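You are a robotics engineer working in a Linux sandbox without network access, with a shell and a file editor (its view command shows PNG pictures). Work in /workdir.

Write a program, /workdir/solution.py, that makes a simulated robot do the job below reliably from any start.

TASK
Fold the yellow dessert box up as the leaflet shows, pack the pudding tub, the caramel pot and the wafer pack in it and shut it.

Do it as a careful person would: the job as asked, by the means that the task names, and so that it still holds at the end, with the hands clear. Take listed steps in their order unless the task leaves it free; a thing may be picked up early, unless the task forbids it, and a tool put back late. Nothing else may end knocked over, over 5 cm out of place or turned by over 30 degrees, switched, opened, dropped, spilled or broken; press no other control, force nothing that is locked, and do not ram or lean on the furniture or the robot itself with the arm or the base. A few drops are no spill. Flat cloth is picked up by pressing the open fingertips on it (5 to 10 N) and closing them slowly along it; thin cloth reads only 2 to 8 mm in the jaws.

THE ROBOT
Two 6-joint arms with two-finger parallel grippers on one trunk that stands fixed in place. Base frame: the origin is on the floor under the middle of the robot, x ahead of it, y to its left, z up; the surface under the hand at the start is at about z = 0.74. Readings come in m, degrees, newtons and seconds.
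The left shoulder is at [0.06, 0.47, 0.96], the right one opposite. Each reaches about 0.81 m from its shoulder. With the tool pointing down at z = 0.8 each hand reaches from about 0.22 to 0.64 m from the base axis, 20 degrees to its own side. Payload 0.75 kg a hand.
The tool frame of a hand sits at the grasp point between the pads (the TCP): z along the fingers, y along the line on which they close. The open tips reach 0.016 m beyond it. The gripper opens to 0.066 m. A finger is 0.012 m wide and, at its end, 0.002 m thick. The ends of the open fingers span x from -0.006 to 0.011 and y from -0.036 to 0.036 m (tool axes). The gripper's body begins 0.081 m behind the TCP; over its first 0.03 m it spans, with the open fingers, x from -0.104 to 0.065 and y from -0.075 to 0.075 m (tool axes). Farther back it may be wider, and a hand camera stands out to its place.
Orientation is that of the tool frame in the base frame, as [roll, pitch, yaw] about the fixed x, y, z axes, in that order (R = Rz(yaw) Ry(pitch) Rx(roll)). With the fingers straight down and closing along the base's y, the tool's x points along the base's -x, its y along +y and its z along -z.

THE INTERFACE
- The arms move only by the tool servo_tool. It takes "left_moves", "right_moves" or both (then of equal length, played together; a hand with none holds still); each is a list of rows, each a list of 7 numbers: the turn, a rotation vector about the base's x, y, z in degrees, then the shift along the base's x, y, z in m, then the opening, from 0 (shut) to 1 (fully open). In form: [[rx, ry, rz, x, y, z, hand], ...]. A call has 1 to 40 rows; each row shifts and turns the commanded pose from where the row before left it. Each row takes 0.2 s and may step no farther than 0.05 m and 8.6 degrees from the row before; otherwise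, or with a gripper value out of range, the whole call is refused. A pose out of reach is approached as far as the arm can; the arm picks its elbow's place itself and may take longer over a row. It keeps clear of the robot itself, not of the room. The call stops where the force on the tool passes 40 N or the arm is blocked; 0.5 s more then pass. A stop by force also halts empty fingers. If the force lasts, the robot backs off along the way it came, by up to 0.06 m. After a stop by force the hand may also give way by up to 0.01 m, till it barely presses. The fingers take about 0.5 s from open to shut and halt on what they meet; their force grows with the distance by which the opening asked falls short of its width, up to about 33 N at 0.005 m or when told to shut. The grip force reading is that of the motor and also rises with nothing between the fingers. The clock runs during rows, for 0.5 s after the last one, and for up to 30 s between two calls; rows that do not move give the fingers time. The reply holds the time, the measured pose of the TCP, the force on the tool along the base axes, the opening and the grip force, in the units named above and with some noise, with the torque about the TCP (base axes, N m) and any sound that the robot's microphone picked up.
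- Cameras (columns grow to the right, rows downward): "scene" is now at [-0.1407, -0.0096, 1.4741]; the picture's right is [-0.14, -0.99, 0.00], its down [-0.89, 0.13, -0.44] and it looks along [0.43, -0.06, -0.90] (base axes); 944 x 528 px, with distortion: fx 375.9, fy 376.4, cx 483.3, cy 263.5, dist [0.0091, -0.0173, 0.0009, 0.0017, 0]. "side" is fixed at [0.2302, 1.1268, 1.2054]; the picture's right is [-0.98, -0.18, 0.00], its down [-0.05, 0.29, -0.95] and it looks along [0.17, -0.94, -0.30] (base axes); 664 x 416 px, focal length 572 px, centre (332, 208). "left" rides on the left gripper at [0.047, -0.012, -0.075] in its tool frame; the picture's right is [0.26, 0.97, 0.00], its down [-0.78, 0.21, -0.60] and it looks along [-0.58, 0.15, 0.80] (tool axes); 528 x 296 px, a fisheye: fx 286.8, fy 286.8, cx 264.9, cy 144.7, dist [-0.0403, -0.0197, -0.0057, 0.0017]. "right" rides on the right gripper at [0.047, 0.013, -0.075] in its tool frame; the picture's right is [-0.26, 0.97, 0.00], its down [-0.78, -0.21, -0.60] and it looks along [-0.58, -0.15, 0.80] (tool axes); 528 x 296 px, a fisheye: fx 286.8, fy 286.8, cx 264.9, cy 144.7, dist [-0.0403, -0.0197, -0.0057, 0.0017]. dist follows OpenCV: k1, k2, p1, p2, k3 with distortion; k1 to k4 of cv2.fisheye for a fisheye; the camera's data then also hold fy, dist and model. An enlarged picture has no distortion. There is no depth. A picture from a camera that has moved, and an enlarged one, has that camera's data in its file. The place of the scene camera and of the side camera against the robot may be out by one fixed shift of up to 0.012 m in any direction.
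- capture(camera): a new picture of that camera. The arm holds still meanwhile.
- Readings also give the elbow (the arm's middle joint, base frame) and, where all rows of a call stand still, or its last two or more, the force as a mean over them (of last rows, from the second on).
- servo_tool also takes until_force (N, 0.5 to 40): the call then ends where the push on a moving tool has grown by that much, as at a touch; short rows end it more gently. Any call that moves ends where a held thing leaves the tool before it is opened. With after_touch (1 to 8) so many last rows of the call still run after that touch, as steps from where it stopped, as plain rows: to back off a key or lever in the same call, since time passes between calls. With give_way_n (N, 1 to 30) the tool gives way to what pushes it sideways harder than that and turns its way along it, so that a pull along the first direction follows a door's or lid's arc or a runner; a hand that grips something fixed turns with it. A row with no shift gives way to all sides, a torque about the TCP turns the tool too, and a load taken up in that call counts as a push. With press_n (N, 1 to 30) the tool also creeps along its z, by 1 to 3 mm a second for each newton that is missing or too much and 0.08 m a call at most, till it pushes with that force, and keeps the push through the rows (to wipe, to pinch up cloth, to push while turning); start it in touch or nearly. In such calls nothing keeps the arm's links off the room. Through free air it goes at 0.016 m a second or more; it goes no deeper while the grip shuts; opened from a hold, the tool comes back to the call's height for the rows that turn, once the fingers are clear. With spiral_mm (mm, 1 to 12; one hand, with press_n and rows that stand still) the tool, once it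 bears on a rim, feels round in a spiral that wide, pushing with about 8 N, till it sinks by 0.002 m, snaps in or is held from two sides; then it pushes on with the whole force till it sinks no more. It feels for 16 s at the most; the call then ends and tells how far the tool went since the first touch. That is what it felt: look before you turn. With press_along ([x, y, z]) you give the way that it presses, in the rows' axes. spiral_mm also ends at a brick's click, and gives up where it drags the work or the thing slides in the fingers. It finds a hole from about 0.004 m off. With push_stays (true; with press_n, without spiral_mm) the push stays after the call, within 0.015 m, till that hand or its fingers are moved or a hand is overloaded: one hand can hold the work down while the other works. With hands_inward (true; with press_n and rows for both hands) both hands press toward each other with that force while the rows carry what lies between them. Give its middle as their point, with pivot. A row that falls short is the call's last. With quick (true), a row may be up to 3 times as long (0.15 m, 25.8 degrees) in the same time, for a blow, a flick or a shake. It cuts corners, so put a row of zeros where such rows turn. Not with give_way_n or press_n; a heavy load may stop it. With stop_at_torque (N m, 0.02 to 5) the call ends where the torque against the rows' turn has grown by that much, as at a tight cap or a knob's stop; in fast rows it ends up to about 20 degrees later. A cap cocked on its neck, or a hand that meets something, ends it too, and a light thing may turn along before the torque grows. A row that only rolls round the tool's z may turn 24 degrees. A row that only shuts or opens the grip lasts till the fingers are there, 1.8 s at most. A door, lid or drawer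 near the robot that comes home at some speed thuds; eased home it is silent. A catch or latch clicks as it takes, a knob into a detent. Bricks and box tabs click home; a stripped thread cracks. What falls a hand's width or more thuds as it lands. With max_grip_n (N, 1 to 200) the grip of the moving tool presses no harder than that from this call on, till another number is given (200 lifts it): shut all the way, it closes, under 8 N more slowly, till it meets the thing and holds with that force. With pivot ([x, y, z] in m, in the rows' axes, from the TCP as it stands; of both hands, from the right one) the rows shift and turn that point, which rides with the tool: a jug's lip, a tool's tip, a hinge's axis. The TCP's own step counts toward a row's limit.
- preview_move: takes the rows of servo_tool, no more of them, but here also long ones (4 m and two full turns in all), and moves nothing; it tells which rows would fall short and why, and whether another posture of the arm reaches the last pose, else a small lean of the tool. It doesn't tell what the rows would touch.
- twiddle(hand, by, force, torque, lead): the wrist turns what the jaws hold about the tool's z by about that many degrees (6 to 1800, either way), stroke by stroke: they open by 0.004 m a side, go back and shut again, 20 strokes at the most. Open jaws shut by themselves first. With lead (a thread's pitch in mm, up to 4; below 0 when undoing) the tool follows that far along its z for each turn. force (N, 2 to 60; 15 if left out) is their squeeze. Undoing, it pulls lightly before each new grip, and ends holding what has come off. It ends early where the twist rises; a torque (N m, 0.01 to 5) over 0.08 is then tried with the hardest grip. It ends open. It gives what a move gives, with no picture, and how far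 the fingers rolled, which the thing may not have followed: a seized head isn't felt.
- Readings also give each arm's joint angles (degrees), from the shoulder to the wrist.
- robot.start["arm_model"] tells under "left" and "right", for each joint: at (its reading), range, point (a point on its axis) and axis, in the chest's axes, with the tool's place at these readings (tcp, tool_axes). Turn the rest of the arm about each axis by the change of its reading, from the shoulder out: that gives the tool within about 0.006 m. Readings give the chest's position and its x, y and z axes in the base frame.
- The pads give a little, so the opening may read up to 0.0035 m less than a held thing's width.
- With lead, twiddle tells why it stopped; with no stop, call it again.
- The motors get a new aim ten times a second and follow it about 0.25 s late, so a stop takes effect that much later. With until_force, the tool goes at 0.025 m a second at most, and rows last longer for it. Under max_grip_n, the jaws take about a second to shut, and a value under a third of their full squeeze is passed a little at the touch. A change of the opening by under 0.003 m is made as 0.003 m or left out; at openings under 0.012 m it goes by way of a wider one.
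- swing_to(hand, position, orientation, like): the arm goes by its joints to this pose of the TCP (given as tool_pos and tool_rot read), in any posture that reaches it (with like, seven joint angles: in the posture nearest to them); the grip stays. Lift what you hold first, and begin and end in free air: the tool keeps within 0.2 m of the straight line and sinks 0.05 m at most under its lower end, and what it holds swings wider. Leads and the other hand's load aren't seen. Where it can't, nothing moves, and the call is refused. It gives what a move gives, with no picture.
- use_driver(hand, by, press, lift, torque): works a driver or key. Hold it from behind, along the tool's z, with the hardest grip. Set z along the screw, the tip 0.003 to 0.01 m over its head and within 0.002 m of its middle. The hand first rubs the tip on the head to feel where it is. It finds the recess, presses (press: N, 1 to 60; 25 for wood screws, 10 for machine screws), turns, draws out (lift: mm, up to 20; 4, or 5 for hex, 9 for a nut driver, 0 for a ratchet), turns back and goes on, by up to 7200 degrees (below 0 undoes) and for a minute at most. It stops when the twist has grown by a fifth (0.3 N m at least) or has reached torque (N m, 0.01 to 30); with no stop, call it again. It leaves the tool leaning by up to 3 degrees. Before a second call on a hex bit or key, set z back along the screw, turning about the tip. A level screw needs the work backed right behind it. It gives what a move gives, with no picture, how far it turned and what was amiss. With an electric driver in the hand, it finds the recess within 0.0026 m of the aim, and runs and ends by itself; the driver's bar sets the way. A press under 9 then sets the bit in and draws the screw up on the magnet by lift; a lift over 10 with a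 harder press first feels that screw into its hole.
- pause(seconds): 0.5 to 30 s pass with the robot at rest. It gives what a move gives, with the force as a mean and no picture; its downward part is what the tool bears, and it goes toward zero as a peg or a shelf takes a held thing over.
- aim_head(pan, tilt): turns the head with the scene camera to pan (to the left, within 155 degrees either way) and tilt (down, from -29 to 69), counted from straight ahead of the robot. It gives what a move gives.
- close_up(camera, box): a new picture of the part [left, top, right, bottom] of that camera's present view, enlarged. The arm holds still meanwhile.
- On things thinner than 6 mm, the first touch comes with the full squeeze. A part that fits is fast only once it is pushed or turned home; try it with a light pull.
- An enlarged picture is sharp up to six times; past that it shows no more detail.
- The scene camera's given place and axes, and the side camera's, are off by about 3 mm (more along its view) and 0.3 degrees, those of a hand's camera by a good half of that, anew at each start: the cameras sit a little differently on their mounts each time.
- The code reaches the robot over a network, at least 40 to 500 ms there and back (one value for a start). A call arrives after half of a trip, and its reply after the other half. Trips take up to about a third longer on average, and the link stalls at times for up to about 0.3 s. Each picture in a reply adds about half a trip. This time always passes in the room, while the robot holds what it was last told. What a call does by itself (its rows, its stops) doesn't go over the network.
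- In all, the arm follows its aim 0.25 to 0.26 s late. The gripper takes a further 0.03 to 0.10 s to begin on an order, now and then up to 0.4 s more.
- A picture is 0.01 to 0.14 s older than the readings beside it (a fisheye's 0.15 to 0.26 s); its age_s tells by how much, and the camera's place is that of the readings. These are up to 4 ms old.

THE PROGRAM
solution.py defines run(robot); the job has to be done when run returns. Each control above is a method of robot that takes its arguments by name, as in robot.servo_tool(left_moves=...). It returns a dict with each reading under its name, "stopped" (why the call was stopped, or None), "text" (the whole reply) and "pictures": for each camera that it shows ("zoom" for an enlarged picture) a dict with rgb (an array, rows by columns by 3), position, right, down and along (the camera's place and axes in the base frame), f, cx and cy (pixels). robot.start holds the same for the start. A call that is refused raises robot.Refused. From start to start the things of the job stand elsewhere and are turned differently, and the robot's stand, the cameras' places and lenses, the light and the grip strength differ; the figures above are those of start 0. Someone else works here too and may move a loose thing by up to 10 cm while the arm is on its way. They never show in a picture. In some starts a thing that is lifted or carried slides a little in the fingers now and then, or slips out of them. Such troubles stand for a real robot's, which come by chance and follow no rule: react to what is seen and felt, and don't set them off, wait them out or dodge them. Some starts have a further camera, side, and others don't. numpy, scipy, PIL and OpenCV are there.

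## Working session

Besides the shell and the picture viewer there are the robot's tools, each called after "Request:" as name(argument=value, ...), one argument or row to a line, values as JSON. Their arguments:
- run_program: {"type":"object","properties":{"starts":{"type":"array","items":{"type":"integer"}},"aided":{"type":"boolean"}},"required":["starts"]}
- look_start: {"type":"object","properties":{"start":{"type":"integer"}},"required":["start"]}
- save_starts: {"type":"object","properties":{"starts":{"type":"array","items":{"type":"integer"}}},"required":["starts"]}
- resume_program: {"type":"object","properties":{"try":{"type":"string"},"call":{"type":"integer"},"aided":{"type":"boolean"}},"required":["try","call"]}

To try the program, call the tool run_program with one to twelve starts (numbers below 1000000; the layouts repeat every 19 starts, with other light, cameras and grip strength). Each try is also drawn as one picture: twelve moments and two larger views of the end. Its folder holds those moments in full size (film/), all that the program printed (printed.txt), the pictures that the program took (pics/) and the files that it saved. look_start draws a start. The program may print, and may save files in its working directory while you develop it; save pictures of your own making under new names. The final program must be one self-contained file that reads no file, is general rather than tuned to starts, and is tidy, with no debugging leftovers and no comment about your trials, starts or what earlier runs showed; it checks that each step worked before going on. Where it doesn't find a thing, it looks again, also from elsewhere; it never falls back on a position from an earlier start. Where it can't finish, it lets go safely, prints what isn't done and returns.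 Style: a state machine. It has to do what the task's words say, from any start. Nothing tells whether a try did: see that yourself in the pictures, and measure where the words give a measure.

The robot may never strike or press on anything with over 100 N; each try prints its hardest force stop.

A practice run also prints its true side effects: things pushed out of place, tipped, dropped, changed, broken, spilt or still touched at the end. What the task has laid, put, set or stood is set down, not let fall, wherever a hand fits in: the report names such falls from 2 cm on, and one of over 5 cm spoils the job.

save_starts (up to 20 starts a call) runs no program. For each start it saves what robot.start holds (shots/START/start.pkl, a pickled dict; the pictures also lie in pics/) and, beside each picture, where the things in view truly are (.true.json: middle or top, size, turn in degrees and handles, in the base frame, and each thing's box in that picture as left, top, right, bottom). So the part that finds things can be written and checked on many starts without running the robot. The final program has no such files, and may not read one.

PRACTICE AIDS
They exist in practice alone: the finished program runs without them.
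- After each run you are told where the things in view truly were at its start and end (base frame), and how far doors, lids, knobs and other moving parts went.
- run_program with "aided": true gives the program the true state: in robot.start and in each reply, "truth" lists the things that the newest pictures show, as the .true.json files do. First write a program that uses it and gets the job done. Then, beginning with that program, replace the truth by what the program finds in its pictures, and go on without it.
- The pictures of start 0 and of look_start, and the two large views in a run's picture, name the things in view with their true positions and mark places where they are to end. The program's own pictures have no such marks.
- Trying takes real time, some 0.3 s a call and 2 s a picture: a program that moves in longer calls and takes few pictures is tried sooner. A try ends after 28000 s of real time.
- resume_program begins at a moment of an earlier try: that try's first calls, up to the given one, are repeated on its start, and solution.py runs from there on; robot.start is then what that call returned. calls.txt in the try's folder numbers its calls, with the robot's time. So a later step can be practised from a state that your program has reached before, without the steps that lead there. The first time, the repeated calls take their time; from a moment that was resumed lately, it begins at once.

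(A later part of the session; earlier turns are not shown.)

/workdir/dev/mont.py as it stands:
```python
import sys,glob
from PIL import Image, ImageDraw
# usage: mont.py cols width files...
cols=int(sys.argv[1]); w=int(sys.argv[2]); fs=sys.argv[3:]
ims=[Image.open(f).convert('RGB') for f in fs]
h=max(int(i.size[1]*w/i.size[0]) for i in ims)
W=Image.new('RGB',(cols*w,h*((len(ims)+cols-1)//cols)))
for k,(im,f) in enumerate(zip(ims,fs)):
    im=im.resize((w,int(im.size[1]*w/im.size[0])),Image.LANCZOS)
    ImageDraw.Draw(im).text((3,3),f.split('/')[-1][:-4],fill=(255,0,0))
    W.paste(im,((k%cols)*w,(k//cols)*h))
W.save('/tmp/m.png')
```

```bash
cd /workdir/dev; cat vision.py
```

```text
# ---- Vision ----

class View:
    """One picture with its lens and pose."""

    def __init__(self, picture):
        self.rgb = np.asarray(picture['rgb'], np.float32)
        self.p = np.array(picture['position'], float)
        self.R = Rot.from_matrix(np.array([picture['right'], picture['down'], picture['along']], float).T).as_matrix()
        self.f = np.array([picture['f'], picture.get('fy', picture['f'])], float)
        self.centre = np.array([picture['cx'], picture['cy']], float) - 0.5
        self.dist, self.fisheye = picture.get('dist'), picture.get('model') == 'fisheye'
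        self.size = np.array(self.rgb.shape[1::-1])

    def moved(self, p, R):
        other = copy.copy(self)
        other.p, other.R = p, R
        return other

    def nudged(self, change):
        return self.moved(self.p + change[:3], exp_rot(change[3:]) @ self.R)

    def project(self, points):
        Q = (np.asarray(points) - self.p) @ self.R
        if self.fisheye:
            r = np.hypot(Q[..., :1], Q[..., 1:2]) + 1e-12
            t = np.minimum(np.arctan2(r, Q[..., 2:]), 1.3)
            xy = Q[..., :2] * t * np.polyval([*self.dist[::-1], 1], t * t) / r
        else:
            xy = Q[..., :2] / np.maximum(Q[..., 2:], 1e-3)
            if self.dist is not None:
                k1, k2, p1, p2, k3 = self.dist
                s = np.minimum((xy * xy).sum(-1, keepdims=True), 2.5)
                xy = xy * (1 + s * (k1 + s * (k2 + s * k3)) + 2 * xy @ [[p2], [p1]]) + s * [p2, p1]
        return xy * self.f + self.centre

    def sees(self, pixels, margin=3):
        return ((pixels >= margin) & (pixels <= self.size - 1 - margin)).all(-1)

    def across(self, points, out, along):
        """The pixels of points on edges, and the directions in the picture that cross the edges outward."""
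        pixels = self.project(points)
        normal = (self.project(points + 0.001 * along) - pixels)[:, ::-1] * [1, -1]
        normal *= np.sign(((self.project(points + 0.001 * out) - pixels) * normal).sum(1, keepdims=True))
        return pixels, normal / (np.linalg.norm(normal, axis=1, keepdims=True) + 1e-12)


def sample(image, pixels):
    """The values of an image between its pixels."""
    flat = np.float32(pixels).reshape(-1, 2)
    rows = np.resize(flat, (len(flat) // 1000 + 1, 1000, 2))
    values = cv2.remap(image, rows, None, cv2.INTER_LINEAR, borderMode=cv2.BORDER_REPLICATE)
    return values.reshape(-1, *image.shape[2:])[:len(flat)].reshape(pixels.shape[:-1] + image.shape[2:])


def yellowness(rgb):
    return np.minimum(rgb[..., 0], 1.3 * rgb[..., 1]) - rgb[..., 2]


def is_card(rgb):
    return yellowness(rgb) > 0.45 * rgb[..., 0] + 6


def find_blank(view):
    """The flat blank that best fits the yellow in a picture, or None."""
    x, y, cell = np.arange(0.1, 0.85, 0.004), np.arange(-0.75, 0.65, 0.004), 0.004
    pixels = view.project(level_grid(x, y, BOARD_TOP))
    seen = np.float32(is_card(sample(view.rgb, pixels)) & view.sees(pixels))
    seen, span, best = np.pad(seen, 40), np.arange(-80, 81) * cell, (0, None)
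    for yaw in range(-180, 180, 3):
        shape = np.float32(panel_at(level_grid(span, span, 0) @ turn(Z, yaw)) >= 0)
        fit = cv2.matchTemplate(seen, 2 * shape - cv2.dilate(shape, np.ones((9, 9))), cv2.TM_CCORR) / shape.sum()
        i, j = np.unravel_index(fit.argmax(), fit.shape)
        best = max(best, (fit[i, j], Box(x[0] + (i + 40) * cell, y[0] + (j + 40) * cell, yaw)), key=lambda b: b[0])
    return best[1] if best[0] > 0.7 else None


def outline_edges(view, points, out, reach):
    """Where the picture turns from card to something bright, near each point of an outline."""
    pixels, normal = view.across(points, out, cross(Z, out))
    steps = np.arange(-reach - 3, reach + 3.1, 0.5)
    line = pixels[:, None] + steps[:, None] * normal[:, None]
    yellow, beyond = yellowness(sample(view.rgb, line)), sample(view.rgb, line + 4 * normal[:, None]).max(2)[:, 6:-6]
    inside, drop, slope = yellow[:, 2:-10], yellow[:, 2:-10] - yellow[:, 10:-2], yellow[:, 4:-8] - yellow[:, 8:-4]
    strength = slope * ((drop > 0.55 * inside) & (drop > 30) & (beyond > 0.6 * inside) & view.sees(line[:, 6:-6]))
    i, j = np.arange(len(points)), strength.argmax(1)
    good = (strength[i, j] > 0) & (j > 0) & (j < strength.shape[1] - 1)
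    a, b, c = (slope[i, np.clip(j + k, 0, slope.shape[1] - 1)] for k in (-1, 0, 1))
    offset = steps[6 + j] + 0.25 * np.clip((a - c) / np.minimum(a - 2 * b + c, -1e-6), -1, 1)
    return good, (pixels + offset[:, None] * normal)[good], normal[good]


def sight(view, box, reaches):
    """The pose from which the flat blank looks as in a picture, and the weights of that pose's six parts; or None."""
    points, out = box.outline()
    change, scale = np.zeros(6), np.repeat([0.01, 0.06], 3)
    for reach in reaches:
        good, found, normal = outline_edges(view.nudged(change), points, out, reach)
        if good.sum() < 50:
            return None
        fit = least_squares(lambda c: np.r_[((view.nudged(c).project(points[good]) - found) * normal).sum(1), c / scale * reach / 6],
                            change, loss='cauchy', f_scale=max(0.4, reach / 6), x_scale=scale, xtol=1e-4, ftol=1e-4)
        change = fit.x
    if np.sum(np.abs(fit.fun) < 0.8) < max(50, 0.6 * good.sum()):
        return None
    spread = 0.3 * np.linalg.inv(fit.jac.T @ fit.jac) + np.diag(np.repeat([0.0002, 0.0005], 3) ** 2)
    return view.nudged(change), np.linalg.cholesky(np.linalg.inv(spread)).T


class Calibration:
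    """The errors of the scene camera and of both arms, as far as pictures of the flat blank have shown them."""

    # How large the errors may be: first for a hand (see Arm.correct), then for the blank, the scene camera and both hands.
    HAND = np.r_[np.radians([1.2, 0.8, 0.8, 3, 2.5, 3]), 0.007, 0.007, 0.003, 0.007, 0.007, [0.0015] * 3, [0.0035] * 3]
    SPREAD = np.r_[0.03, 0.03, 0.1, [0.008] * 3, [0.005] * 3, HAND, HAND]
    PARTS = {'blank': np.arange(3), 'scene': np.arange(3, 9), 'left': np.arange(9, 26), 'right': np.arange(26, 43)}

    def __init__(self):
        self.mean, self.covariance = np.zeros(43), np.eye(43)

    def errors(self, part, x=None):
        return ((self.mean if x is None else x) * self.SPREAD)[self.PARTS[part]]

    def refine(self, box, shots):
        """Take in pictures, each with the arm that took it or None, and tell where the blank lies."""
        origin = box.at(0, 0)

        def posed(arm, view, x):
            """The picture with its pose against the blank as first guessed."""
            view = view.moved(*arm.camera(view.joints, self.errors(arm.name, x))) if arm else view.nudged(self.errors('scene', x))
            shift = self.errors('blank', x)
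            back = exp_rot(-shift[2] * Z)
            return view.moved(origin + back @ (view.p - origin - shift * [1, 1, 0]), back @ view.R)

        def misfit(arm, view, seen, weights, x):
            view = posed(arm, view, x)
            return weights @ np.r_[view.p - seen.p, log_rot(view.R @ seen.R.T)]

        x, known, steps = self.mean, np.linalg.inv(self.covariance), 0.01 * np.eye(43)
        for reaches in (40, 28, 18, 10, 5, 3, 3), (12, 6, 4, 3, 3):
            sights = [(arm, view, *found) for arm, view in shots if (found := sight(posed(arm, view, x), box, reaches))]
            for softness in 300, 30, 10, 5, 5:
                H, g, agreeing = known, known @ (x - self.mean), []
                for one in sights:
                    camera = one[0].name if one[0] else 'scene'
                    e, J = misfit(*one, x), np.zeros((6, 43))
                    for i in *self.PARTS['blank'], *self.PARTS[camera]:
                        J[:, i] = (misfit(*one, x + steps[i]) - e) / 0.01
                    weight = 1 / (1 + e @ e / softness ** 2)
                    H, g = H + weight * J.T @ J, g + weight * J.T @ e
                    agreeing += [camera] * int(e @ e < 8 ** 2)
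                x = x - np.linalg.solve(H, g)
        if 'scene' not in agreeing or min(agreeing.count('left'), agreeing.count('right')) < 4:
            raise Setback('the pictures of the blank do not agree')
        self.mean[3:], self.covariance[3:, 3:] = x[3:], np.linalg.inv(H)[3:, 3:]
        shift = self.errors('blank', x)
        return Box(box.x + shift[0], box.y + shift[1], box.yaw + np.degrees(shift[2]))


def viewpoints(arm, box, view, count=8):
    """Poses, unlike each other, from which a hand's camera sees much of the blank."""
    points, side, found = box.outline()[0], arm.side, []
    leans = (Z, 0), (side * Y, 22), (side * Y, 45), (-X, 25), (side * Y - X, 35)
    for yaw, (towards, lean), v in itertools.product(range(0, 360, 30), leans, (90, -10, -120)):
        R = leaning(turn(Z, yaw) @ Y, towards, lean)
        axes = R @ arm.mount[1]
        gaze = unit(axes[:, 2] - 0.2 * axes[:, 1])
        eye = box.at(0, v) - 0.25 * gaze
        p = eye - R @ arm.mount[0]
        wrist = p - HAND_LENGTH * R[:, 2]
        if p[2] < BOARD_TOP + 0.085 or min(p[0], wrist[0]) < 0.27 or max(p[0], wrist[0]) > box.x + 0.1:
            continue
        if arm.chain.slack(p, R) > 0.015 and view.sees(view.moved(eye, axes).project(points)).sum() > 110:
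            q, miss = arm.chain.posture(p, R)
            if miss < 1e-4 and abs(q[3]) < 1.5 and 0.4 < q[4] < 2.1 and abs(q[5]) < 2.9:
                found.append((q, dict(p=p, R=R)))
    chosen = found[:1]
    while len(chosen) < min(count, len(found)):
        chosen.append(max(found, key=lambda f: min(np.linalg.norm((f[0] - c[0]) * [2, 2, 2, 2, 2, 0.7]) for c in chosen)))
    return [pose for _, pose in sorted(chosen, key=lambda c: c[0][5])]


def edge_field(view, blur):
    """The strength and the doubled direction of the picture's edges; strong and faint ones count nearly alike."""
    image = cv2.GaussianBlur(np.log(view.rgb + 20), (0, 0), 1.1)
    gx, gy = (cv2.Sobel(image, cv2.CV_32F, *d, scale=1 / 8) for d in ((1, 0), (0, 1)))
    xx, xy, yy = (gx * gx).sum(2), (gx * gy).sum(2), (gy * gy).sum(2)
    strength = np.sqrt(xx + yy) + 1e-6
    field = np.dstack([xx - yy, 2 * xy]) / (strength * (strength + 0.012))[..., None]
    return cv2.GaussianBlur(field, (0, 0), blur)


def edge_strength(view, field, points, along):
    """How clearly a picture shows edges that run along these directions through these points."""
    pixels = view.project(points)
    dx, dy = np.moveaxis(view.project(points + 0.001 * along / np.linalg.norm(along, axis=-1, keepdims=True)) - pixels, -1, 0)
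    across = (sample(field, pixels) * np.stack([dy * dy - dx * dx, -2 * dx * dy], -1)).sum(-1) / (dx * dx + dy * dy + 1e-12)
    return across * view.sees(pixels)


def climb(score, x, steps):
    """Go on to the best of the neighbouring points for as long as one is better; score takes many points at once."""
    moves = np.array(list(itertools.product((0, -1, 1), repeat=len(x)))) * steps
    for _ in range(12):
        scores = score(x + moves)
        x = x + moves[scores.argmax()]
        if not scores.argmax():
            break
    return scores.max(), x


def ring(radius):
    a = np.arange(24) * np.pi / 12
    return radius * np.c_[np.cos(a), np.sin(a)]


def oblong(length, width, parts):
    corners = np.array([[1, 1], [-1, 1], [-1, -1], [1, -1]]) * [length / 2, width / 2]
    return np.vstack([np.linspace(a, b, round(parts * np.linalg.norm(b - a) / length), endpoint=False)
                      for a, b in zip(corners, np.roll(corners, -1, 0))])


class Solid:
    """A convex thing with a flat top, and points along its edges with the two faces that meet there."""

    def __init__(self, outline, taper, height, coloured):
        self.outline, self.taper, self.height, self.coloured = outline, taper, height, coloured
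        self.radius, self.width = np.linalg.norm(outline, axis=1).max(), np.ptp(outline[:, 1])
        self.round = self.width > 1.99 * self.radius
        up = np.tile(Z, (len(outline), 1))
        top, bottom = np.c_[outline, up[:, 2] * height / 2], np.c_[outline * taper, -up[:, 2] * height / 2]
        along = np.roll(top, -1, 0) - top
        side = np.cross(along, top - bottom)
        edges = [(top + along / 2, along, up, side), (bottom + taper * along / 2, along, -up, side)]
        edges += [(bottom + t * (top - bottom), top - bottom, side, np.roll(side, 1, 0)) for t in np.linspace(0.1, 0.9, 6)]
        self.places, self.along, *self.faces = map(np.vstack, zip(*edges))
        self.on_rim = np.arange(len(self.places)) < 2 * len(outline)

    def stance(self, lying):
        """How it is turned when it stands or lies, and how high its middle is then."""
        tip = np.arctan2(self.radius * (1 - self.taper), self.height)
        return (turn(Y, 90 - np.degrees(tip)), self.radius * (1 + self.taper) / 2 * np.cos(tip)) if lying else (np.eye(3), self.height / 2)

    def surface(self, place):
        stance, lift = self.stance(place.lying)
        points = np.vstack([self.places * [k, k, 1] for k in (1, 0.7, 0.3)])
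        return points @ (turn(Z, place.yaw) @ stance).T + place.foot + lift * Z

    def match(self, view, field, centres, turns):
        """How well the picture's edges bear out each of these poses, from 0 to 1."""
        eye = np.einsum('ni,nij->nj', view.p - centres, turns)
        a, b = (eye @ face.T > (face * self.places).sum(1) for face in self.faces)
        n, k = np.nonzero((a != b) | (a & self.on_rim))
        points, along = (np.einsum('nij,nj->ni', turns[n], v[k]) for v in (self.places, self.along))
        strengths = edge_strength(view, field, points + centres[n], along)
        return np.bincount(n, strengths, len(centres)) / np.maximum(np.bincount(n, None, len(centres)), 1)


def is_teal(rgb):
    return np.minimum(rgb[..., 1], 1.6 * rgb[..., 2]) > 1.2 * rgb[..., 0] + 4


def is_brown(rgb):
    return (rgb[..., 0] > 1.5 * rgb[..., 1] + 4) & (rgb[..., 0] > 1.8 * rgb[..., 2])


def is_pale(rgb):
    return rgb.min(-1) > np.maximum(0.62 * rgb.max(-1), 65)


BOARD_HALF = np.array([0.165, 0.4])
BOARD = Solid(oblong(*2 * BOARD_HALF, 12), 1, BOARD_TOP - TABLE_TOP, is_pale)
GOODS = {'wafer pack': Solid(oblong(0.07, 0.04, 10), 1, 0.032, is_teal),
         'caramel pot': Solid(ring(0.02), 0.77, 0.033, is_brown),
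         'pudding tub': Solid(ring(0.027), 0.82, 0.033, is_pale)}
Place = collections.namedtuple('Place', 'foot yaw lying score')


def level(height):
    return lambda xy: np.full(len(xy), height)


def find_solid(view, solid, xs, ys, yaws, floor, lying=False):
    """The place, among those of a grid and near them, where a thing fits a picture best.
    floor gives the height under a point, or NaN where the thing cannot stand."""
    stance, lift = solid.stance(lying)
    cell, yaw_step = xs[1] - xs[0], yaws[1] - yaws[0] if len(yaws) > 1 else 0

    def feet(poses):
        return np.c_[poses[:, :2], floor(poses[:, :2])]

    def turns(poses):
        return Rot.from_rotvec(poses[:, 2:] * Z, degrees=True).as_matrix() @ stance

    def score(field):
        return lambda poses: solid.match(view, field, feet(poses) + lift * Z, turns(poses))

    grid = level_grid(xs, ys, 0).reshape(-1, 3)
    centres = feet(grid) + lift * Z
    pixels, scale = view.project(centres), view.f[0] / np.linalg.norm(np.nanmean(centres, 0) - view.p)
    coloured = cv2.GaussianBlur(np.float32(solid.coloured(view.rgb)), (0, 0), 0.007 * scale)
    grid = grid[view.sees(pixels) & ((sample(coloured, pixels) > 0.3) | (solid is BOARD))]
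    if not len(grid):
        return Place(None, 0, lying, 0)
    coarse, middling, fine = (score(edge_field(view, blur)) for blur in (0.5 * cell * scale, 0.25 * cell * scale, 0.7))
    poses = np.vstack([grid + yaw * Z for yaw in yaws])
    scores, found = np.concatenate([coarse(part) for part in np.array_split(poses, len(poses) // 3000 + 1)]), []
    for _ in range(6):
        x = poses[scores.argmax()]
        scores[np.abs(poses - x)[:, :2].max(1) < 1.5 * cell] = -1
        for stage, part in (middling, 0.5), (fine, 0.25), (fine, 0.1):
            best, x = climb(stage, x, part * np.array([cell, cell, yaw_step]))
        found.append(Place(feet(x[None])[0], x[2], lying, best))
    return max(found, key=lambda place: place.score)


class Likeness:
    """How well a shape of the box explains the yellow faces and the dark cut edges in a picture."""

    def __init__(self, view):
        self.view, self.scale = view, view.f[0] / np.linalg.norm(view.p - [0.42, -0.1, BOARD_TOP]) / 1000
        rgb = cv2.GaussianBlur(view.rgb, (0, 0), 0.6)
        card = np.clip((yellowness(rgb) / (rgb[..., 0] + 12) - 0.38) / 0.2, -1, 1)
        self.card = cv2.resize(card * np.clip((rgb[..., 0] - 35) / 40, 0, 1), None, fx=0.5, fy=0.5, interpolation=cv2.INTER_AREA)
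        around = cv2.morphologyEx(rgb[..., 0], cv2.MORPH_CLOSE, np.ones((int(2.5 * self.scale) * 2 + 1,) * 2))
        dark = np.maximum((around - rgb[..., 0]) / (around + 40) - 0.06, 0)
        self.dark = {blur: cv2.GaussianBlur(dark, (0, 0), blur * self.scale) * blur for blur in (1.2, 2.5)}

    def cover(self, places):
        mask = np.zeros(self.card.shape, np.uint8)
        faces = [outline @ R.T + t + 0.0015 * R[:, 2] * np.sign((self.view.p - t) @ R[:, 2]) for outline, (R, t) in zip(OUTLINES, places)]
        pixels = np.int32((self.view.project(np.vstack(faces)) - 0.5) * 8 + 0.5)
        for corners in np.split(pixels, np.cumsum([len(face) for face in faces])[:-1]):
            cv2.fillPoly(mask, [corners], 1, shift=4)
        return mask

    def score(self, box, blur):
        """The area in square mm that speaks for this shape."""
        places = box.places()
        R, t = map(np.array, zip(*places))
        points = np.einsum('nij,nj->ni', R[EDGE_PANEL], EDGE_PLACE) + t[EDGE_PANEL]
        facing = np.einsum('nij,nj->ni', R[EDGE_PANEL], EDGE_OUT) @ unit(self.view.p - box.at(0, -60))
        points, facing = points[facing > 0.1], facing[facing > 0.1]
        local, eye = (points - t[:, None]) @ R, (self.view.p - t[:, None]) @ R
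        share = local[..., 2:] / (local[..., 2:] - eye[..., 2:] + 1e-9)
        behind = (local[..., 2] * np.sign(eye[..., 2]) < -0.001) & (panel_at(local + share * (eye - local)) == np.arange(len(R))[:, None])
        dark = sample(self.dark[blur], self.view.project(points))
        return (self.card * self.cover(places)).sum() * 4 / self.scale ** 2 + 60 * (dark * np.minimum(facing, 0.5) * 2) @ ~behind.any(0)

    def misfit(self, box):
        """The share of the yellow near the box that lies outside this shape, and of the shape that is not yellow."""
        cover = self.cover(box.places())
        near = cv2.dilate(cover, np.ones((int(15 * self.scale),) * 2))
        return np.array([((self.card > 0.5) & (near > cover)).sum(), ((self.card < -0.5) & (cover > 0)).sum()]) / max(cover.sum(), 1)


def fit_box(view, box, creases):
    """The place of the box, and the bends of these creases, that best explain a picture; and the misfit."""
    likeness, guess = Likeness(view), np.array([1000 * box.x, 1000 * box.y, 2 * box.yaw, *(box.bends[c] / 1.5 for c in creases)])
    random, single = np.random.default_rng(0), np.eye(len(guess))
    least = np.array([-20 * ('ear' in c[0]) - 8 * (c == 'flap') for c in creases])
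    moves = list(single) + [(single[3 + creases.index(PANELS[c][0])] - k * single[3 + i]) for i, c in enumerate(creases)
                            if PANELS[c][0] in creases and c in ('rim', 'inner', 'lid', 'flap') for k in (1, 2)]

    def shape(x):
        return Box(x[0] / 1000, x[1] / 1000, x[2] / 2, {**box.bends, **dict(zip(creases, 1.5 * x[3:]))})

    def value(x, blur):
        return likeness.score(shape(x), blur) - np.abs(x - guess).sum() - 100 * np.maximum(least - x[3:], 0).sum()

    def scan(x, blur):
        for i in range(3, len(x)):
            x = max([x, *(x + (np.arange(0, 90, 3.0) - x[i])[:, None] * single[i])], key=lambda y: value(y, blur))
        return x

    def improve(x, blur, steps, moves=moves):
        best = value(x, blur)
        for step in steps:
            for _ in range(8):
                before = best
                for move, sign in itertools.product(moves, (1, -1)):
                    while (tried := value(x + sign * step * move, blur)) > best:
                        best, x = tried, x + sign * step * move
                if best < before + 2:
                    break
        return x

    found = []
    for share in 1, 0.55, 1.2:
        x = improve(np.r_[guess[:3], share * guess[3:]], 2.5, (16, 6, 3), single[:3])
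        found.append(improve(improve(scan(improve(x, 2.5, (8, 3)), 2.5), 2.5, (3,)), 1.2, (1.5,)))
    for _ in range(10):
        x = max(found, key=lambda x: value(x, 1.2)) + random.normal(size=len(guess)) * np.r_[3, 3, 3, [12] * len(creases)]
        found.append(improve(improve(x, 2.5, (8, 3)), 1.2, (1.5,)))
    x = improve(scan(max(found, key=lambda x: value(x, 1.2)), 1.2), 1.2, (1.5, 0.7, 0.35))
    return shape(x), likeness.misfit(shape(x))


def lid_is_flush(view, box):
    """Whether a lid that is sunk between the walls explains a picture better than one that is a little ajar."""
    likeness = Likeness(view)

    def score(ajar):
        bends, place = {**box.bends, 'back': 87.5, 'lid': 93.5 - ajar, 'flap': 86 + ajar}, np.array([box.x, box.y, box.yaw])
        for step in 1, 0.4:
            best, place = climb(lambda places: np.array([likeness.score(Box(*p, bends), 1.2) for p in places]),
                                place, step * np.array([0.001, 0.001, 0.5]))
        return best

    return score(0) > max(score(5), score(9), score(14))
```

```bash
cd /workdir/dev; cat core.py model.py | head -500
```

```text
"""Fold the dessert box as the leaflet shows, pack the three things in it and shut it.

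The parts of this file, in their order:
  arms      kinematics, and rows that make up for the give, friction and lag of the joints
  box       the blank, with its panels and creases
  vision    calibration on the flat blank, and the fitting of shapes to pictures
  looking   what the robot knows of the scene, and how it looks again
  folding   one routine for each fold
  carrying  taking a thing and setting it down
  job       the state machine, which looks after each step to judge whether it has worked

Places are in m in the base frame and angles in degrees, unless said otherwise. Places on the box are in mm:
u runs along the front wall, away from the robot, and v from the lid to the front wall.
"""
import collections
import contextlib
import copy
import itertools
import re

import cv2
import numpy as np
from scipy.optimize import least_squares
from scipy.spatial import cKDTree
from scipy.spatial.transform import Rotation as Rot

X, Y, Z = np.eye(3)
TABLE_TOP, BOARD_TOP = 0.74, 0.756


class Setback(Exception):
    """A step has not gone as planned."""


def unit(v):
    v = np.asarray(v, float)
    return v / np.linalg.norm(v)


def exp_rot(v):
    return cv2.Rodrigues(np.asarray(v, float))[0]


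def log_rot(R):
    return Rot.from_matrix(R).as_rotvec()


def turn(axis, degrees):
    return exp_rot(np.radians(degrees) * unit(axis))


def frame(z, y):
    """Tool axes with the fingers along z that close as nearly along y as can be."""
    z = unit(z)
    y = unit(np.asarray(y, float) - z * np.dot(y, z))
    return np.c_[np.cross(y, z), y, z]


def cross(a, b):
    return a[..., [1, 2, 0]] * b[..., [2, 0, 1]] - a[..., [2, 0, 1]] * b[..., [1, 2, 0]]


# ---- Arms ----

JOINTS = [0, 1, 3, 4, 5, 6]  # the readings of the six joints that move
STIFFNESS = np.array([43, 265, 227, 10, 37, 10.4])  # N m for each radian that a joint is off its aim
FRICTION = np.radians([0.18, 0.65, 0.39, 0.14, 0.1, 0.25])  # how far a joint stops short of its aim
SAG = np.radians([0, -0.17, -0.16, -0.9, -0.5, 0])  # for each N m of the arm's own weight
LAG = np.array([0.05, 0, 0, 0.58, 0.08, 0.03])  # seconds by which a joint trails the quickest
MOST_TRIM = np.radians([1.2, 1, 1, 3, 2, 3])
REACH, HAND_LENGTH = 0.6, 0.216  # from the shoulder to the wrist, and from there to the TCP
FULL_GAP = 0.066
CAMERA_MOUNT = np.array([0.047, 0.0124, -0.0755])


class Chain:
    """Kinematics of one arm."""

    def __init__(self, start, hand):
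        model, chest = start['arm_model'][hand], np.array(start['chest position'])
        self.home = np.radians(np.array(model['at'])[JOINTS])
        self.limits = np.radians(np.array(model['range'])[JOINTS])
        self.points = np.array(model['point'])[JOINTS] + chest
        self.axes = np.array([unit(model['axis'][i]) for i in JOINTS])
        self.skews = np.array([np.cross(np.eye(3), a) for a in self.axes])
        self.squares = self.skews @ self.skews
        self.tcp = np.array(model['tcp']) + chest
        self.tool = Rot.from_matrix(np.array(model['tool_axes']).T).as_matrix()

    def mounted(self, shift, tilt):
        """The same arm with its foot a little shifted and tilted."""
        other, R, foot = copy.copy(self), exp_rot([*tilt, 0]), self.points[0]
        other.points, other.tcp = ((p - foot) @ R.T + foot + shift for p in (self.points, self.tcp))
        other.axes, other.tool = self.axes @ R.T, R @ self.tool
        other.skews, other.squares = R @ self.skews @ R.T, R @ self.squares @ R.T
        return other

    def links(self, q):
        """The tool's place and axes, and for each joint a point on its axis and that axis."""
        d = (q - self.home)[:, None, None]
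        turns = np.eye(3) + np.sin(d) * self.skews + (1 - np.cos(d)) * self.squares
        R, t, points, axes = np.eye(3), np.zeros(3), np.empty((6, 3)), np.empty((6, 3))
        for i in range(6):
            points[i], axes[i] = R @ self.points[i] + t, R @ self.axes[i]
            R = R @ turns[i]
            t = points[i] - R @ self.points[i]
        return R @ self.tcp + t, R @ self.tool, points, axes

    def pose(self, q):
        return self.links(q)[:2]

    def solve(self, p, R, q, rounds=40):
        """Joint angles for a pose, from the guess q on, and the miss that is left."""
        for _ in range(rounds):
            p1, R1, points, axes = self.links(q)
            e = np.concatenate([p - p1, 0.2 * cv2.Rodrigues(R @ R1.T)[0].ravel()])
            if e @ e < 1e-10:
                break
            J = np.vstack([cross(axes, p1 - points).T, 0.2 * axes.T])
            d = np.linalg.solve(J.T @ J + (1e-6 + 0.02 * (e @ e)) * np.eye(6), J.T @ e)
            q = np.clip(q + d * min(1, 0.3 / (np.abs(d).max() + 1e-12)), *self.limits.T)
        return q, np.sqrt(e @ e)

    def posture(self, p, R):
        """The joint angles for a pose, with the elbow up and the wrist bent down, and the miss."""
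        x, y, _ = p - HAND_LENGTH * R[:, 2] - self.points[0]
        q = np.r_[np.arctan2(y, x) * self.axes[0, 2], 0.3, 1.3, 0, 1.3, 0]
        _, unrolled, _, axes = self.links(q)
        between = unrolled.T @ R
        q[5] = np.arctan2(between[1, 0] - between[0, 1], between[0, 0] + between[1, 1]) * (axes[5] @ unrolled[:, 2])
        found = self.solve(p, R, q, 100)
        if found[1] > 1e-4:
            found = min(found, self.solve(p, R, found[0] * [1, 1, 1, 1, 1, -1], 100), key=lambda f: f[1])
        return found

    def slack(self, p, R):
        """How much farther than a pose the arm could reach."""
        return REACH - np.linalg.norm(p - HAND_LENGTH * R[:, 2] - self.points[1])

    def within_reach(self, p, R, spare):
        """The nearest place to p that leaves the arm some slack."""
        return p - max(spare - self.slack(p, R), 0) * unit(p - HAND_LENGTH * R[:, 2] - self.points[1])

    def give(self, q, force):
        """How far the motors' aim has to lead to bear the arm's weight and push with a force."""
        p, R, points, axes = self.links(q)
        centres = np.vstack([(points[1:5] + points[2:6]) / 2, p - 0.12 * R[:, 2]])
        weights = 9.81 * np.array([0.8, 0.32, 0.41, 0.12, 0.6])
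        moments = np.array([weights[max(i - 1, 0):] @ (centres[max(i - 1, 0):] - points[i]) for i in range(6)])
        gravity = (cross(moments, -Z) * axes).sum(1)
        return SAG * gravity + (cross(p + 0.016 * R[:, 2] - points, force) * axes).sum(1) / STIFFNESS


def read_pose(reading, hand):
    return np.array(reading[hand + '_tool_pos']), Rot.from_euler('xyz', reading[hand + '_tool_rot'], degrees=True).as_matrix()


class Arm:
    """What one arm has been told, in true poses, and the rows that tell it more.

    A waypoint is a dict with any of: p and R (the tool's pose), force (with which it is to push), gap (between the fingers),
    and step or rows (how long a row may be, or how many to take). What it leaves out stays as it was.
    """

    def __init__(self, start, hand):
        self.name = hand
        self.chain = self.nominal = Chain(start, hand)
        self.side = np.sign(self.chain.points[0, 1])
        self.mount = CAMERA_MOUNT * [1, -self.side, 1], read_pose(start, hand)[1].T @ View(start['pictures'][hand]).R
        self.offset, self.errors = np.zeros(6), np.zeros(17)
        self.gap, self.adrift, self.parked, self.load = FULL_GAP, False, False, None
        self.restart(self.chain.home)
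        self.told = self.aim()[:2]

    def correct(self, errors):
        """Take on the errors of the six joints, of the foot's place and tilt, and of the camera's place and turn."""
        self.q, self.offset, self.errors = self.q + errors[:6] - self.offset, errors[:6], errors
        self.chain = self.nominal.mounted(errors[6:9], errors[9:11])
        self.p, self.R = self.chain.pose(self.q)

    def camera(self, read_joints, errors):
        """The true pose of the hand's camera."""
        p, R = self.nominal.mounted(errors[6:9], errors[9:11]).pose(read_joints + errors[:6])
        return p + R @ (self.mount[0] + errors[11:14]), R @ exp_rot(errors[14:]) @ self.mount[1]

    def restart(self, q):
        self.q, self.lead, self.trim, self.force = q, np.zeros(6), np.zeros(6), np.zeros(3)
        self.p, self.R = self.chain.pose(q)

    def aim(self, haste=0):
        """The pose and gap to command, so that the tool truly is where it is meant to be."""
        q = self.q - self.offset + self.chain.give(self.q, self.force) + self.lead + self.trim + haste
        return *self.nominal.pose(q), self.gap

    def row(self, aim, limit):
        """The step from the last aim to the next, if need be in several equal parts."""
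        p, R, gap = aim
        step = np.r_[np.degrees(log_rot(R @ self.told[1].T)), p - self.told[0]]
        self.told = p, R
        return step, int(max(np.linalg.norm(step[:3]) / 8.4, np.linalg.norm(step[3:]) / 0.048) / limit) + 1, gap / FULL_GAP

    def course(self, way, step, roll_step):
        """The states (joints, place, axes, force, gap) that lead through some waypoints, one for each row."""
        states, q = [], self.q
        for point in way:
            p0, R0, f0, g0 = states[-1][1:] if states else (self.p, self.R, self.force, self.gap)
            p1, R1 = np.asarray(point.get('p', p0), float), point.get('R', R0)
            p1, f1, g1 = self.chain.within_reach(p1, R1, 0.009), np.asarray(point.get('force', f0), float), point.get('gap', g0)
            v = log_rot(R1 @ R0.T)
            n = point.get('rows') or int(max(np.linalg.norm(p1 - p0) / point.get('step', step),
                                             np.degrees(np.linalg.norm(v)) / 7,
                                             np.linalg.norm(f1 - f0) / 5) - 1e-6) + 1
            n = max(n, round(np.degrees(abs(self.chain.solve(p1, R1, q)[0][3] - q[3])) / roll_step))
            for t in np.arange(1, n + 1) / n:
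                p, R = p0 + (p1 - p0) * t, exp_rot(v * t) @ R0
                q, _ = self.chain.solve(p, R, q)
                states.append((q, p, R, f0 + (f1 - f0) * t, g0 + (g1 - g0) * t))
        return states

    def aims(self, states):
        """The aims that take the arm through these states in spite of its lag and friction."""
        aims = []
        for state, following in zip(states + states[-1:], states[1:] + states[-1:] * 2):
            haste = LAG * (following[0] - self.q) / 0.4
            self.lead = np.clip(self.lead + 4 * (state[0] - self.q), -FRICTION, FRICTION)
            self.q, self.p, self.R, self.force, self.gap = state
            aims.append(self.aim(haste))
        return aims


class Rig:
    """Both arms, moved by waypoints."""

    def __init__(self, robot):
        self.robot, self.reading, self.heard = robot, robot.start, ''
        self.left, self.right = Arm(robot.start, 'left'), Arm(robot.start, 'right')

    def call(self, tool, **arguments):
        try:
            reply = getattr(self.robot, tool)(**arguments)
        except self.robot.Refused as refusal:
            raise Setback(f'{tool} was refused: {refusal}') from None
        if 'left_tool_pos' in reply:
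            self.reading = reply
        self.heard += ' '.join(re.findall(r'heard: (.*)', reply['text']))
        return reply

    def joints(self, arm):
        q = np.radians(np.array(self.reading[arm.name + '_joint angles'])[JOINTS])
        return q + arm.offset

    def pose(self, arm):
        return arm.chain.pose(self.joints(arm))

    def gap(self, arm):
        return self.reading[arm.name + '_opening']

    def regain(self, arm):
        """A call that is cut short leaves an arm's aim unknown: tell the arm anew to stay where it is."""
        q = self.joints(arm) - arm.offset + arm.chain.give(self.joints(arm), 0 * Z)
        arm.told = p, R = arm.nominal.pose(q)
        with contextlib.suppress(Setback):
            self.call('swing_to', hand=arm.name, position=p.tolist(), like=np.insert(np.degrees(q), 2, 0).tolist(),
                      orientation=Rot.from_matrix(R).as_euler('xyz', degrees=True).tolist())
            arm.adrift = False

    def travel(self, arm, first, height=0.1):
        """Waypoints that lead up, across by the joints and down to a waypoint."""
        ends = [dict(p=arm.chain.within_reach(p + max(BOARD_TOP + height - p[2], 0) * (Z - R[:, 2]) / (1 - R[2, 2]), R, 0.015), R=R)
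                for p, R in ((arm.p, arm.R), (first['p'], first['R']))]
        q0, q1 = arm.chain.solve(ends[0]['p'], arm.R, arm.q)[0], arm.chain.posture(**ends[1])[0]
        n = int(max(np.degrees(np.abs(q1 - q0)) / [6, 6, 8, 8, 10, 10])) + 1
        across = [dict(zip('pR', arm.chain.pose(q0 + (q1 - q0) * t)), rows=1) for t in np.arange(1, n + 1) / n]
        across[-1]['gap'] = first.get('gap', arm.gap)
        return [dict(ends[0], force=np.zeros(3)), *across, first]

    def go(self, arm, first, height=0.1, wait=0):
        """Go through free air to a waypoint, at some height over the board."""
        arm.trim = np.zeros(6)
        self.move(arm, *self.travel(arm, first, height), quick=True, wait=wait)

    def play(self, aims, wait=0, **options):
        """Send each arm through its aims, and go on where card has only slid out of the fingers."""
        count, done = max(map(len, aims.values())) + wait, 0
        for arm in aims:
            arm.parked = False
        while done < count:
            rows, index = {arm: [] for arm in aims}, []
            while len(index) < 36 and done < count:
                steps = {arm: arm.row(a[min(done, len(a) - 1)], 3 if options.get('quick') else 1) for arm, a in aims.items()}
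                n = max(parts for _, parts, _ in steps.values())
                for arm, (step, _, opening) in steps.items():
                    rows[arm] += [[*(step / n).tolist(), float(opening)]] * n
                index, done = index + [done] * n, done + 1
            reply = self.call('servo_tool', **{arm.name + '_moves': r for arm, r in rows.items()}, **options)
            if reply['stopped'] or 'out of reach' in reply['text']:
                why = reply['stopped'] or 'a pose was out of reach'
                aims = {arm: aims.get(arm, [arm.aim()]) for arm in (self.left, self.right)}
                for arm in aims:
                    arm.adrift = True
                    self.regain(arm)
                if 'left the tool' not in why or any(arm.load for arm in aims):
                    for arm in aims:
                        arm.restart(self.joints(arm))
                    raise Setback(why.split('(the readings')[0])
                row = re.search(r'row (\d+)', why)
                done = index[min(int(row[1]), len(index)) - 1 if row else -1]

    def together(self, ways, step=0.03, wait=0, **options):
        """Send each arm through its waypoints; wait is a number of rows that stand still at the end."""
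        roll_step = 9 if options.get('quick') else 2
        self.play({arm: arm.aims(arm.course(way, step, roll_step)) for arm, way in ways.items()}, wait, **options)

    def move(self, arm, *way, **options):
        self.together({arm: way}, **options)

    def settle(self, *arms, within=0.001, tries=3):
        """Trim the aims of arms that have come to rest off their places."""
        for _ in range(tries):
            rows = {}
            for arm in arms:
                if np.linalg.norm(self.pose(arm)[0] - arm.p) > within:
                    e = arm.q - self.joints(arm)
                    arm.trim = np.clip(arm.trim + 0.8 * e, -MOST_TRIM, MOST_TRIM)
                    arm.lead = arm.lead + 0.6 * (np.clip(arm.lead + 6 * e, -FRICTION, FRICTION) - arm.lead)
                    rows[arm] = [arm.aim()]
            if not rows:
                break
            self.play(rows, wait=1)


def tip(side=0, gap=FULL_GAP):
    """The inner edge of a fingertip in the tool frame; side is +1 or -1, or 0 for the point between them."""
    return np.array([0.0025, side * gap / 2, 0.016])


def at(point, R, local=tip(), **more):
    """The waypoint that puts a point of the tool at a place."""
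    return dict(p=np.asarray(point, float) - R @ local, R=R, **more)


def leaning(closing, towards=Z, degrees=0):
    """Fingers down, closing along a level direction, with the wrist leaning over toward another."""
    R = frame(-Z, closing)
    return turn(np.cross(Z, towards), degrees) @ R if degrees else R


# ---- Box ----

NEAR, FAR = -1, 1  # the signs of u on the two sides of the box


def level_grid(x, y, z):
    return np.stack(np.broadcast_arrays(x[:, None], y[None], z), -1)


def mirrored(half):
    return half + [(-u, v) for u, v in reversed(half)]


def blank():
    """The panels of the flat blank in mm: parent, a point of the crease, the way out from it, outline."""
    panels = {
        'base': (None, None, None, mirrored([(91.5, -66.6), (91.5, 66.6)])),
        'front': ('base', (0, 66.6), (0, 1), mirrored([(94, 66.6), (94, 114.7)])),
        'rim': ('front', (0, 114.7), (0, 1), mirrored([(89, 114.7), (89, 121.4)])),
        'inner': ('rim', (0, 121.4), (0, 1), mirrored([(89, 121.4), (86, 168), (70, 168), (67, 171), (35, 171), (32, 168)])),
        'back': ('base', (0, -66.6), (0, -1), mirrored([(94, -114.7), (94, -66.6)])),
        'lid': ('back', (0, -114.7), (0, -1), mirrored([(87.3, -238), (87.3, -114.7)])),
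        'flap': ('lid', (0, -238), (0, -1), mirrored([(70, -277.4), (82, -238)]))}
    for s in NEAR, FAR:
        for name, parent, crease, out, outline in (
                ('side', 'base', (91.5, 0), (1, 0), [(91.5, -63.3), (139.7, -63.3), (139.7, 63.3), (91.5, 63.3)]),
                ('front ear', ('side', s), (116, 63.3), (0, 1),
                 [(95.3, 63.3), (137.7, 63.3), (137.7, 104), (128, 123.5), (95.3, 123.5)]),
                ('back ear', ('side', s), (116, -63.3), (0, -1),
                 [(95.3, -118), (128, -118), (137.7, -98.5), (137.7, -63.3), (95.3, -63.3)]),
                ('wing', 'lid', (87.1, -176), (1, 0),
                 [(87.1, -231.8), (126.6, -215.5), (126.6, -163.5), (119.2, -149), (111.2, -137), (100.2, -126.2),
                  (93.5, -122.3), (87.1, -121.5)])):
            panels[name, s] = (parent, (s * crease[0], crease[1]), (s * out[0], out[1]), [(s * u, v) for u, v in outline[::s]])
    return panels


PANELS = blank()
NAMES = list(PANELS)
OUTLINES = [np.array([(u, v, 0) for u, v in PANELS[name][3]]) / 1000 for name in NAMES]
HINGES = {name: (np.array([*crease, 0]) / 1000, np.radians(np.cross([*out, 0], Z)))
          for name, (parent, crease, out, _) in PANELS.items() if parent}


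def panel_chart():
    """For each square mm round the blank the number of the panel that lies there, or -1."""
    chart = np.full((640, 320), -1, np.int32)
    for k, name in enumerate(NAMES):
        cv2.fillPoly(chart, [np.int32((np.array(PANELS[name][3]) + (160, 320)) * 16)], k, shift=4)
    return chart


CHART = panel_chart()


def panel_at(uv):
    """The number of the panel at a place on the flat blank, given in m, or -1."""
    return CHART[np.clip(uv[..., 1] * 1000 + 320.5, 0, 639).astype(int), np.clip(uv[..., 0] * 1000 + 160.5, 0, 319).astype(int)]


def edge_points(step=5):
    """Points along the cut edges: the panel's number, the place on the blank, the way out, and whether no card lies beyond."""
    found = []
    for k, name in enumerate(NAMES):
        corners = np.array(PANELS[name][3], float)
        for a, b in zip(corners, np.roll(corners, -1, 0)):
            length = np.linalg.norm(b - a)
            out = np.cross([*(b - a) / length, 0], Z)
            out *= np.sign(out[:2] @ (a - corners.mean(0)))
            n = int(length / step) * (length > 8)
            found += [(k, np.r_[a + (b - a) * (2 + (length - 4) * (i + 0.5) / n) / length, 0] / 1000, out) for i in range(n)]
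    panel, place, out = map(np.array, zip(*found))
    beyond = panel_at(place + 0.002 * out)
    parent = np.array([NAMES.index(PANELS[name][0] or name) for name in NAMES])
    cut = (beyond < 0) | ((parent[beyond] != panel) & (parent[panel] != beyond))
    return panel[cut], place[cut], out[cut], ((beyond < 0) & (panel_at(place + 0.006 * out) < 0))[cut]


EDGE_PANEL, EDGE_PLACE, EDGE_OUT, EDGE_OPEN = edge_points()


class Box:
    """Where the blank lies and how far its creases are bent, in degrees."""

    def __init__(self, x, y, yaw, bends=None):
        self.x, self.y, self.yaw = x, y, yaw
        self.bends = {**dict.fromkeys(HINGES, 0), **(bends or {})}

    def bent(self, bends):
        return Box(self.x, self.y, self.yaw, {**self.bends, **bends})

    def places(self, panels=NAMES):
        """The turns and shifts that take panels from the flat blank to where they are."""
        found = {'base': (turn(Z, self.yaw), np.array([self.x, self.y, BOARD_TOP + 0.0015]))}

        def place(panel):
            if panel not in found:
                (R, t), (crease, axis) = place(PANELS[panel][0]), HINGES[panel]
                turned = R @ exp_rot(axis * self.bends[panel])
                found[panel] = turned, t + (R - turned) @ crease
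            return found[panel]

        return [place(panel) for panel in panels]

    def place(self, panel):
        return self.places([panel])[0]

    def corners(self):
        return np.vstack([outline @ R.T + t for outline, (R, t) in zip(OUTLINES, self.places())])

    def surface(self):
        grid = level_grid(np.arange(-0.138, 0.14, 0.006), np.arange(-0.276, 0.17, 0.006), 0)
        return np.vstack([grid[panel_at(grid) == k] @ R.T + t for k, (R, t) in enumerate(self.places())])

    def measure(self, point):
        """A place, in mm along the box and over the board."""
        return 1000 * (point - self.at(0, 0)) @ turn(Z, self.yaw)

    def on(self, panel, u, v, w=0):
        """The place of a point of a panel, given in mm; w counts from the middle of the card to its inner face."""
        R, t = self.place(panel)
        return t + R @ np.array([u, v, w]) / 1000

    def at(self, u, v, height=0):
        """The place that is given in mm along the box and over the board."""
        return self.on('base', u, v, height - 1.5)

    def along(self, u, v, w=0, panel='base'):
        """The vector that is given in a panel's axes."""
        return self.place(panel)[0] @ np.array([u, v, w], float)

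    def outline(self):
        """Points on the outline of the upper face of the flat blank, and the way out from each."""
        R, t = self.place('base')
        return (EDGE_PLACE[EDGE_OPEN] + 0.0015 * Z) @ R.T + t, EDGE_OUT[EDGE_OPEN] @ R.T
```

```bash
cd /workdir/dev; python mont.py 3 520 ../runs/081_start109/pics/{402,411,418,419,441,442}_zoom.png; ls ../runs/081_start109/pics | tail -40 | tr '\n' ' '; cat ../runs/081_start109/printed.txt
```

```text
419_zoom.json 419_zoom.png 421_left.json 421_left.png 441_zoom.json 441_zoom.png 442_zoom.json 442_zoom.png 443_zoom.json 443_zoom.png 445_left.json 445_left.png 465_zoom.json 465_zoom.png 466_zoom.json 466_zoom.png 468_left.json 468_left.png 482_zoom.json 482_zoom.png 483_zoom.json 483_zoom.png 485_left.json 485_left.png 500_zoom.json 500_zoom.png 501_zoom.json 501_zoom.png 503_left.json 503_left.png 522_zoom.json 522_zoom.png 523_zoom.json 523_zoom.png 526_left.json 526_left.png 545_zoom.json 545_zoom.png 546_zoom.json 546_zoom.png Not done: pack and all that follows (6 tries to pack the wafer pack were not enough).
```

View /tmp/m.png

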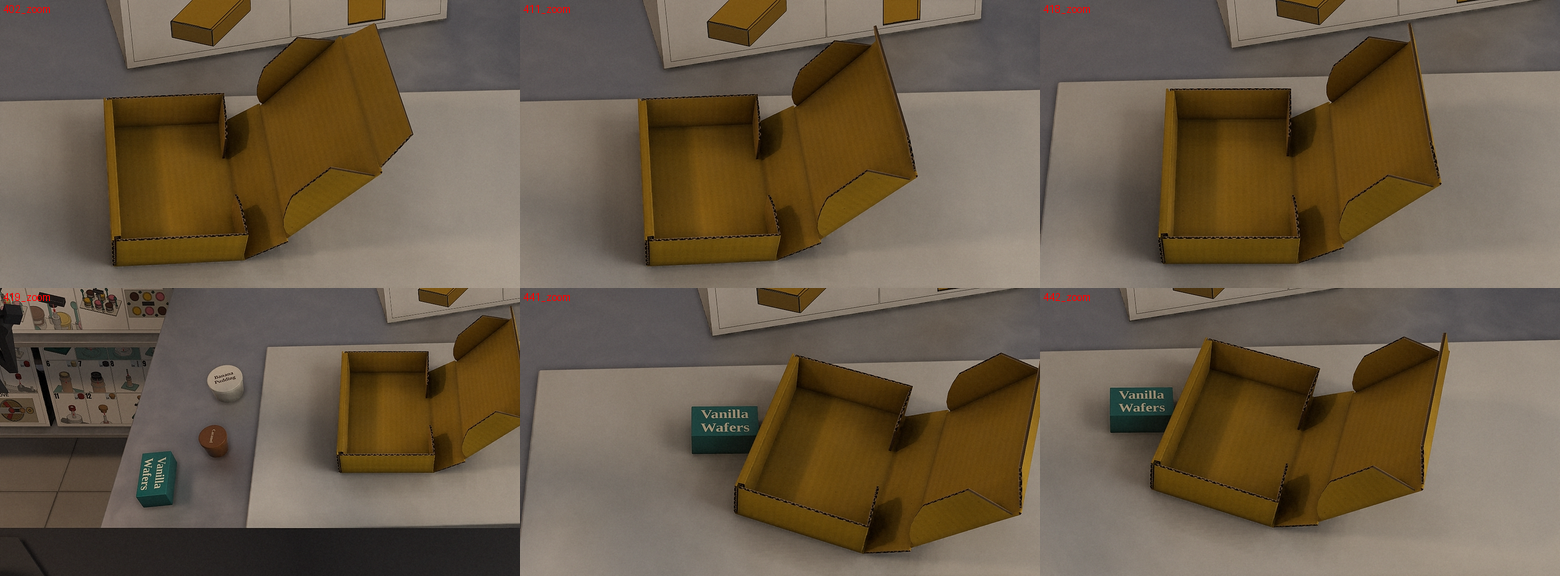

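```bash
cd /workdir/runs/081_start109; ls . film | head -40; grep -n "" calls.txt | sed -n 410,450p | cut -c1-260; cat pics/421_left.json | head -c 600
```

```text
.:
calls.txt
film
film.png
pics
printed.txt
solution.py

film:
00_0s.png
01_42s.png
02_97s.png
03_135s.png
04_189s.png
05_278s.png
06_420s.png
07_590s.png
08_737s.png
09_866s.png
10_1073s.png
11_1232s.png
410:410 1073.0 s servo_tool
411:411 1073.2 s close_up
412:412 1077.4 s close_up
413:413 1082.2 s servo_tool
414:414 1082.5 s capture
415:415 1083.9 s servo_tool
416:416 1085.1 s servo_tool
417:417 1087.1 s servo_tool
418:418 1091.0 s servo_tool
419:419 1092.8 s servo_tool
420:420 1094.0 s servo_tool
421:421 1095.2 s servo_tool
422:422 1096.4 s servo_tool
423:423 1098.7 s servo_tool
424:424 1099.9 s servo_tool
425:425 1102.8 s servo_tool
426:426 1104.8 s servo_tool
427:427 1108.4 s servo_tool
428:428 1108.7 s close_up
429:429 1113.1 s close_up
430:430 1117.8 s servo_tool
431:431 1118.1 s capture
432:432 1119.5 s servo_tool
433:433 1120.8 s servo_tool
434:434 1122.0 s servo_tool
435:435 1123.2 s servo_tool
436:436 1125.2 s servo_tool
437:437 1126.4 s servo_tool
438:438 1127.6 s servo_tool
439:439 1131.6 s servo_tool
440:440 1133.5 s servo_tool
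441:441 1135.6 s servo_tool
442:442 1138.5 s servo_tool
443:443 1140.5 s servo_tool
444:444 1144.1 s servo_tool
445:445 1144.4 s close_up
446:446 1148.7 s close_up
447:447 1153.4 s servo_tool
448:448 1153.7 s capture
449:449 1155.2 s servo_tool
450:450 1156.4 s servo_tool
{"position": [0.2514, 0.3062, 0.919], "right": [-0.3197, 0.9468, 0.0393], "down": [0.8524, 0.2691, 0.4483], "along": [0.4139, 0.1768, -0.893], "f": 286.8, "cx": 264.9, "cy": 144.7, "fy": 286.8, "dist": [-0.0403, -0.0197, -0.0057, 0.0017], "model": "fisheye", "age_s": 0.177}
```

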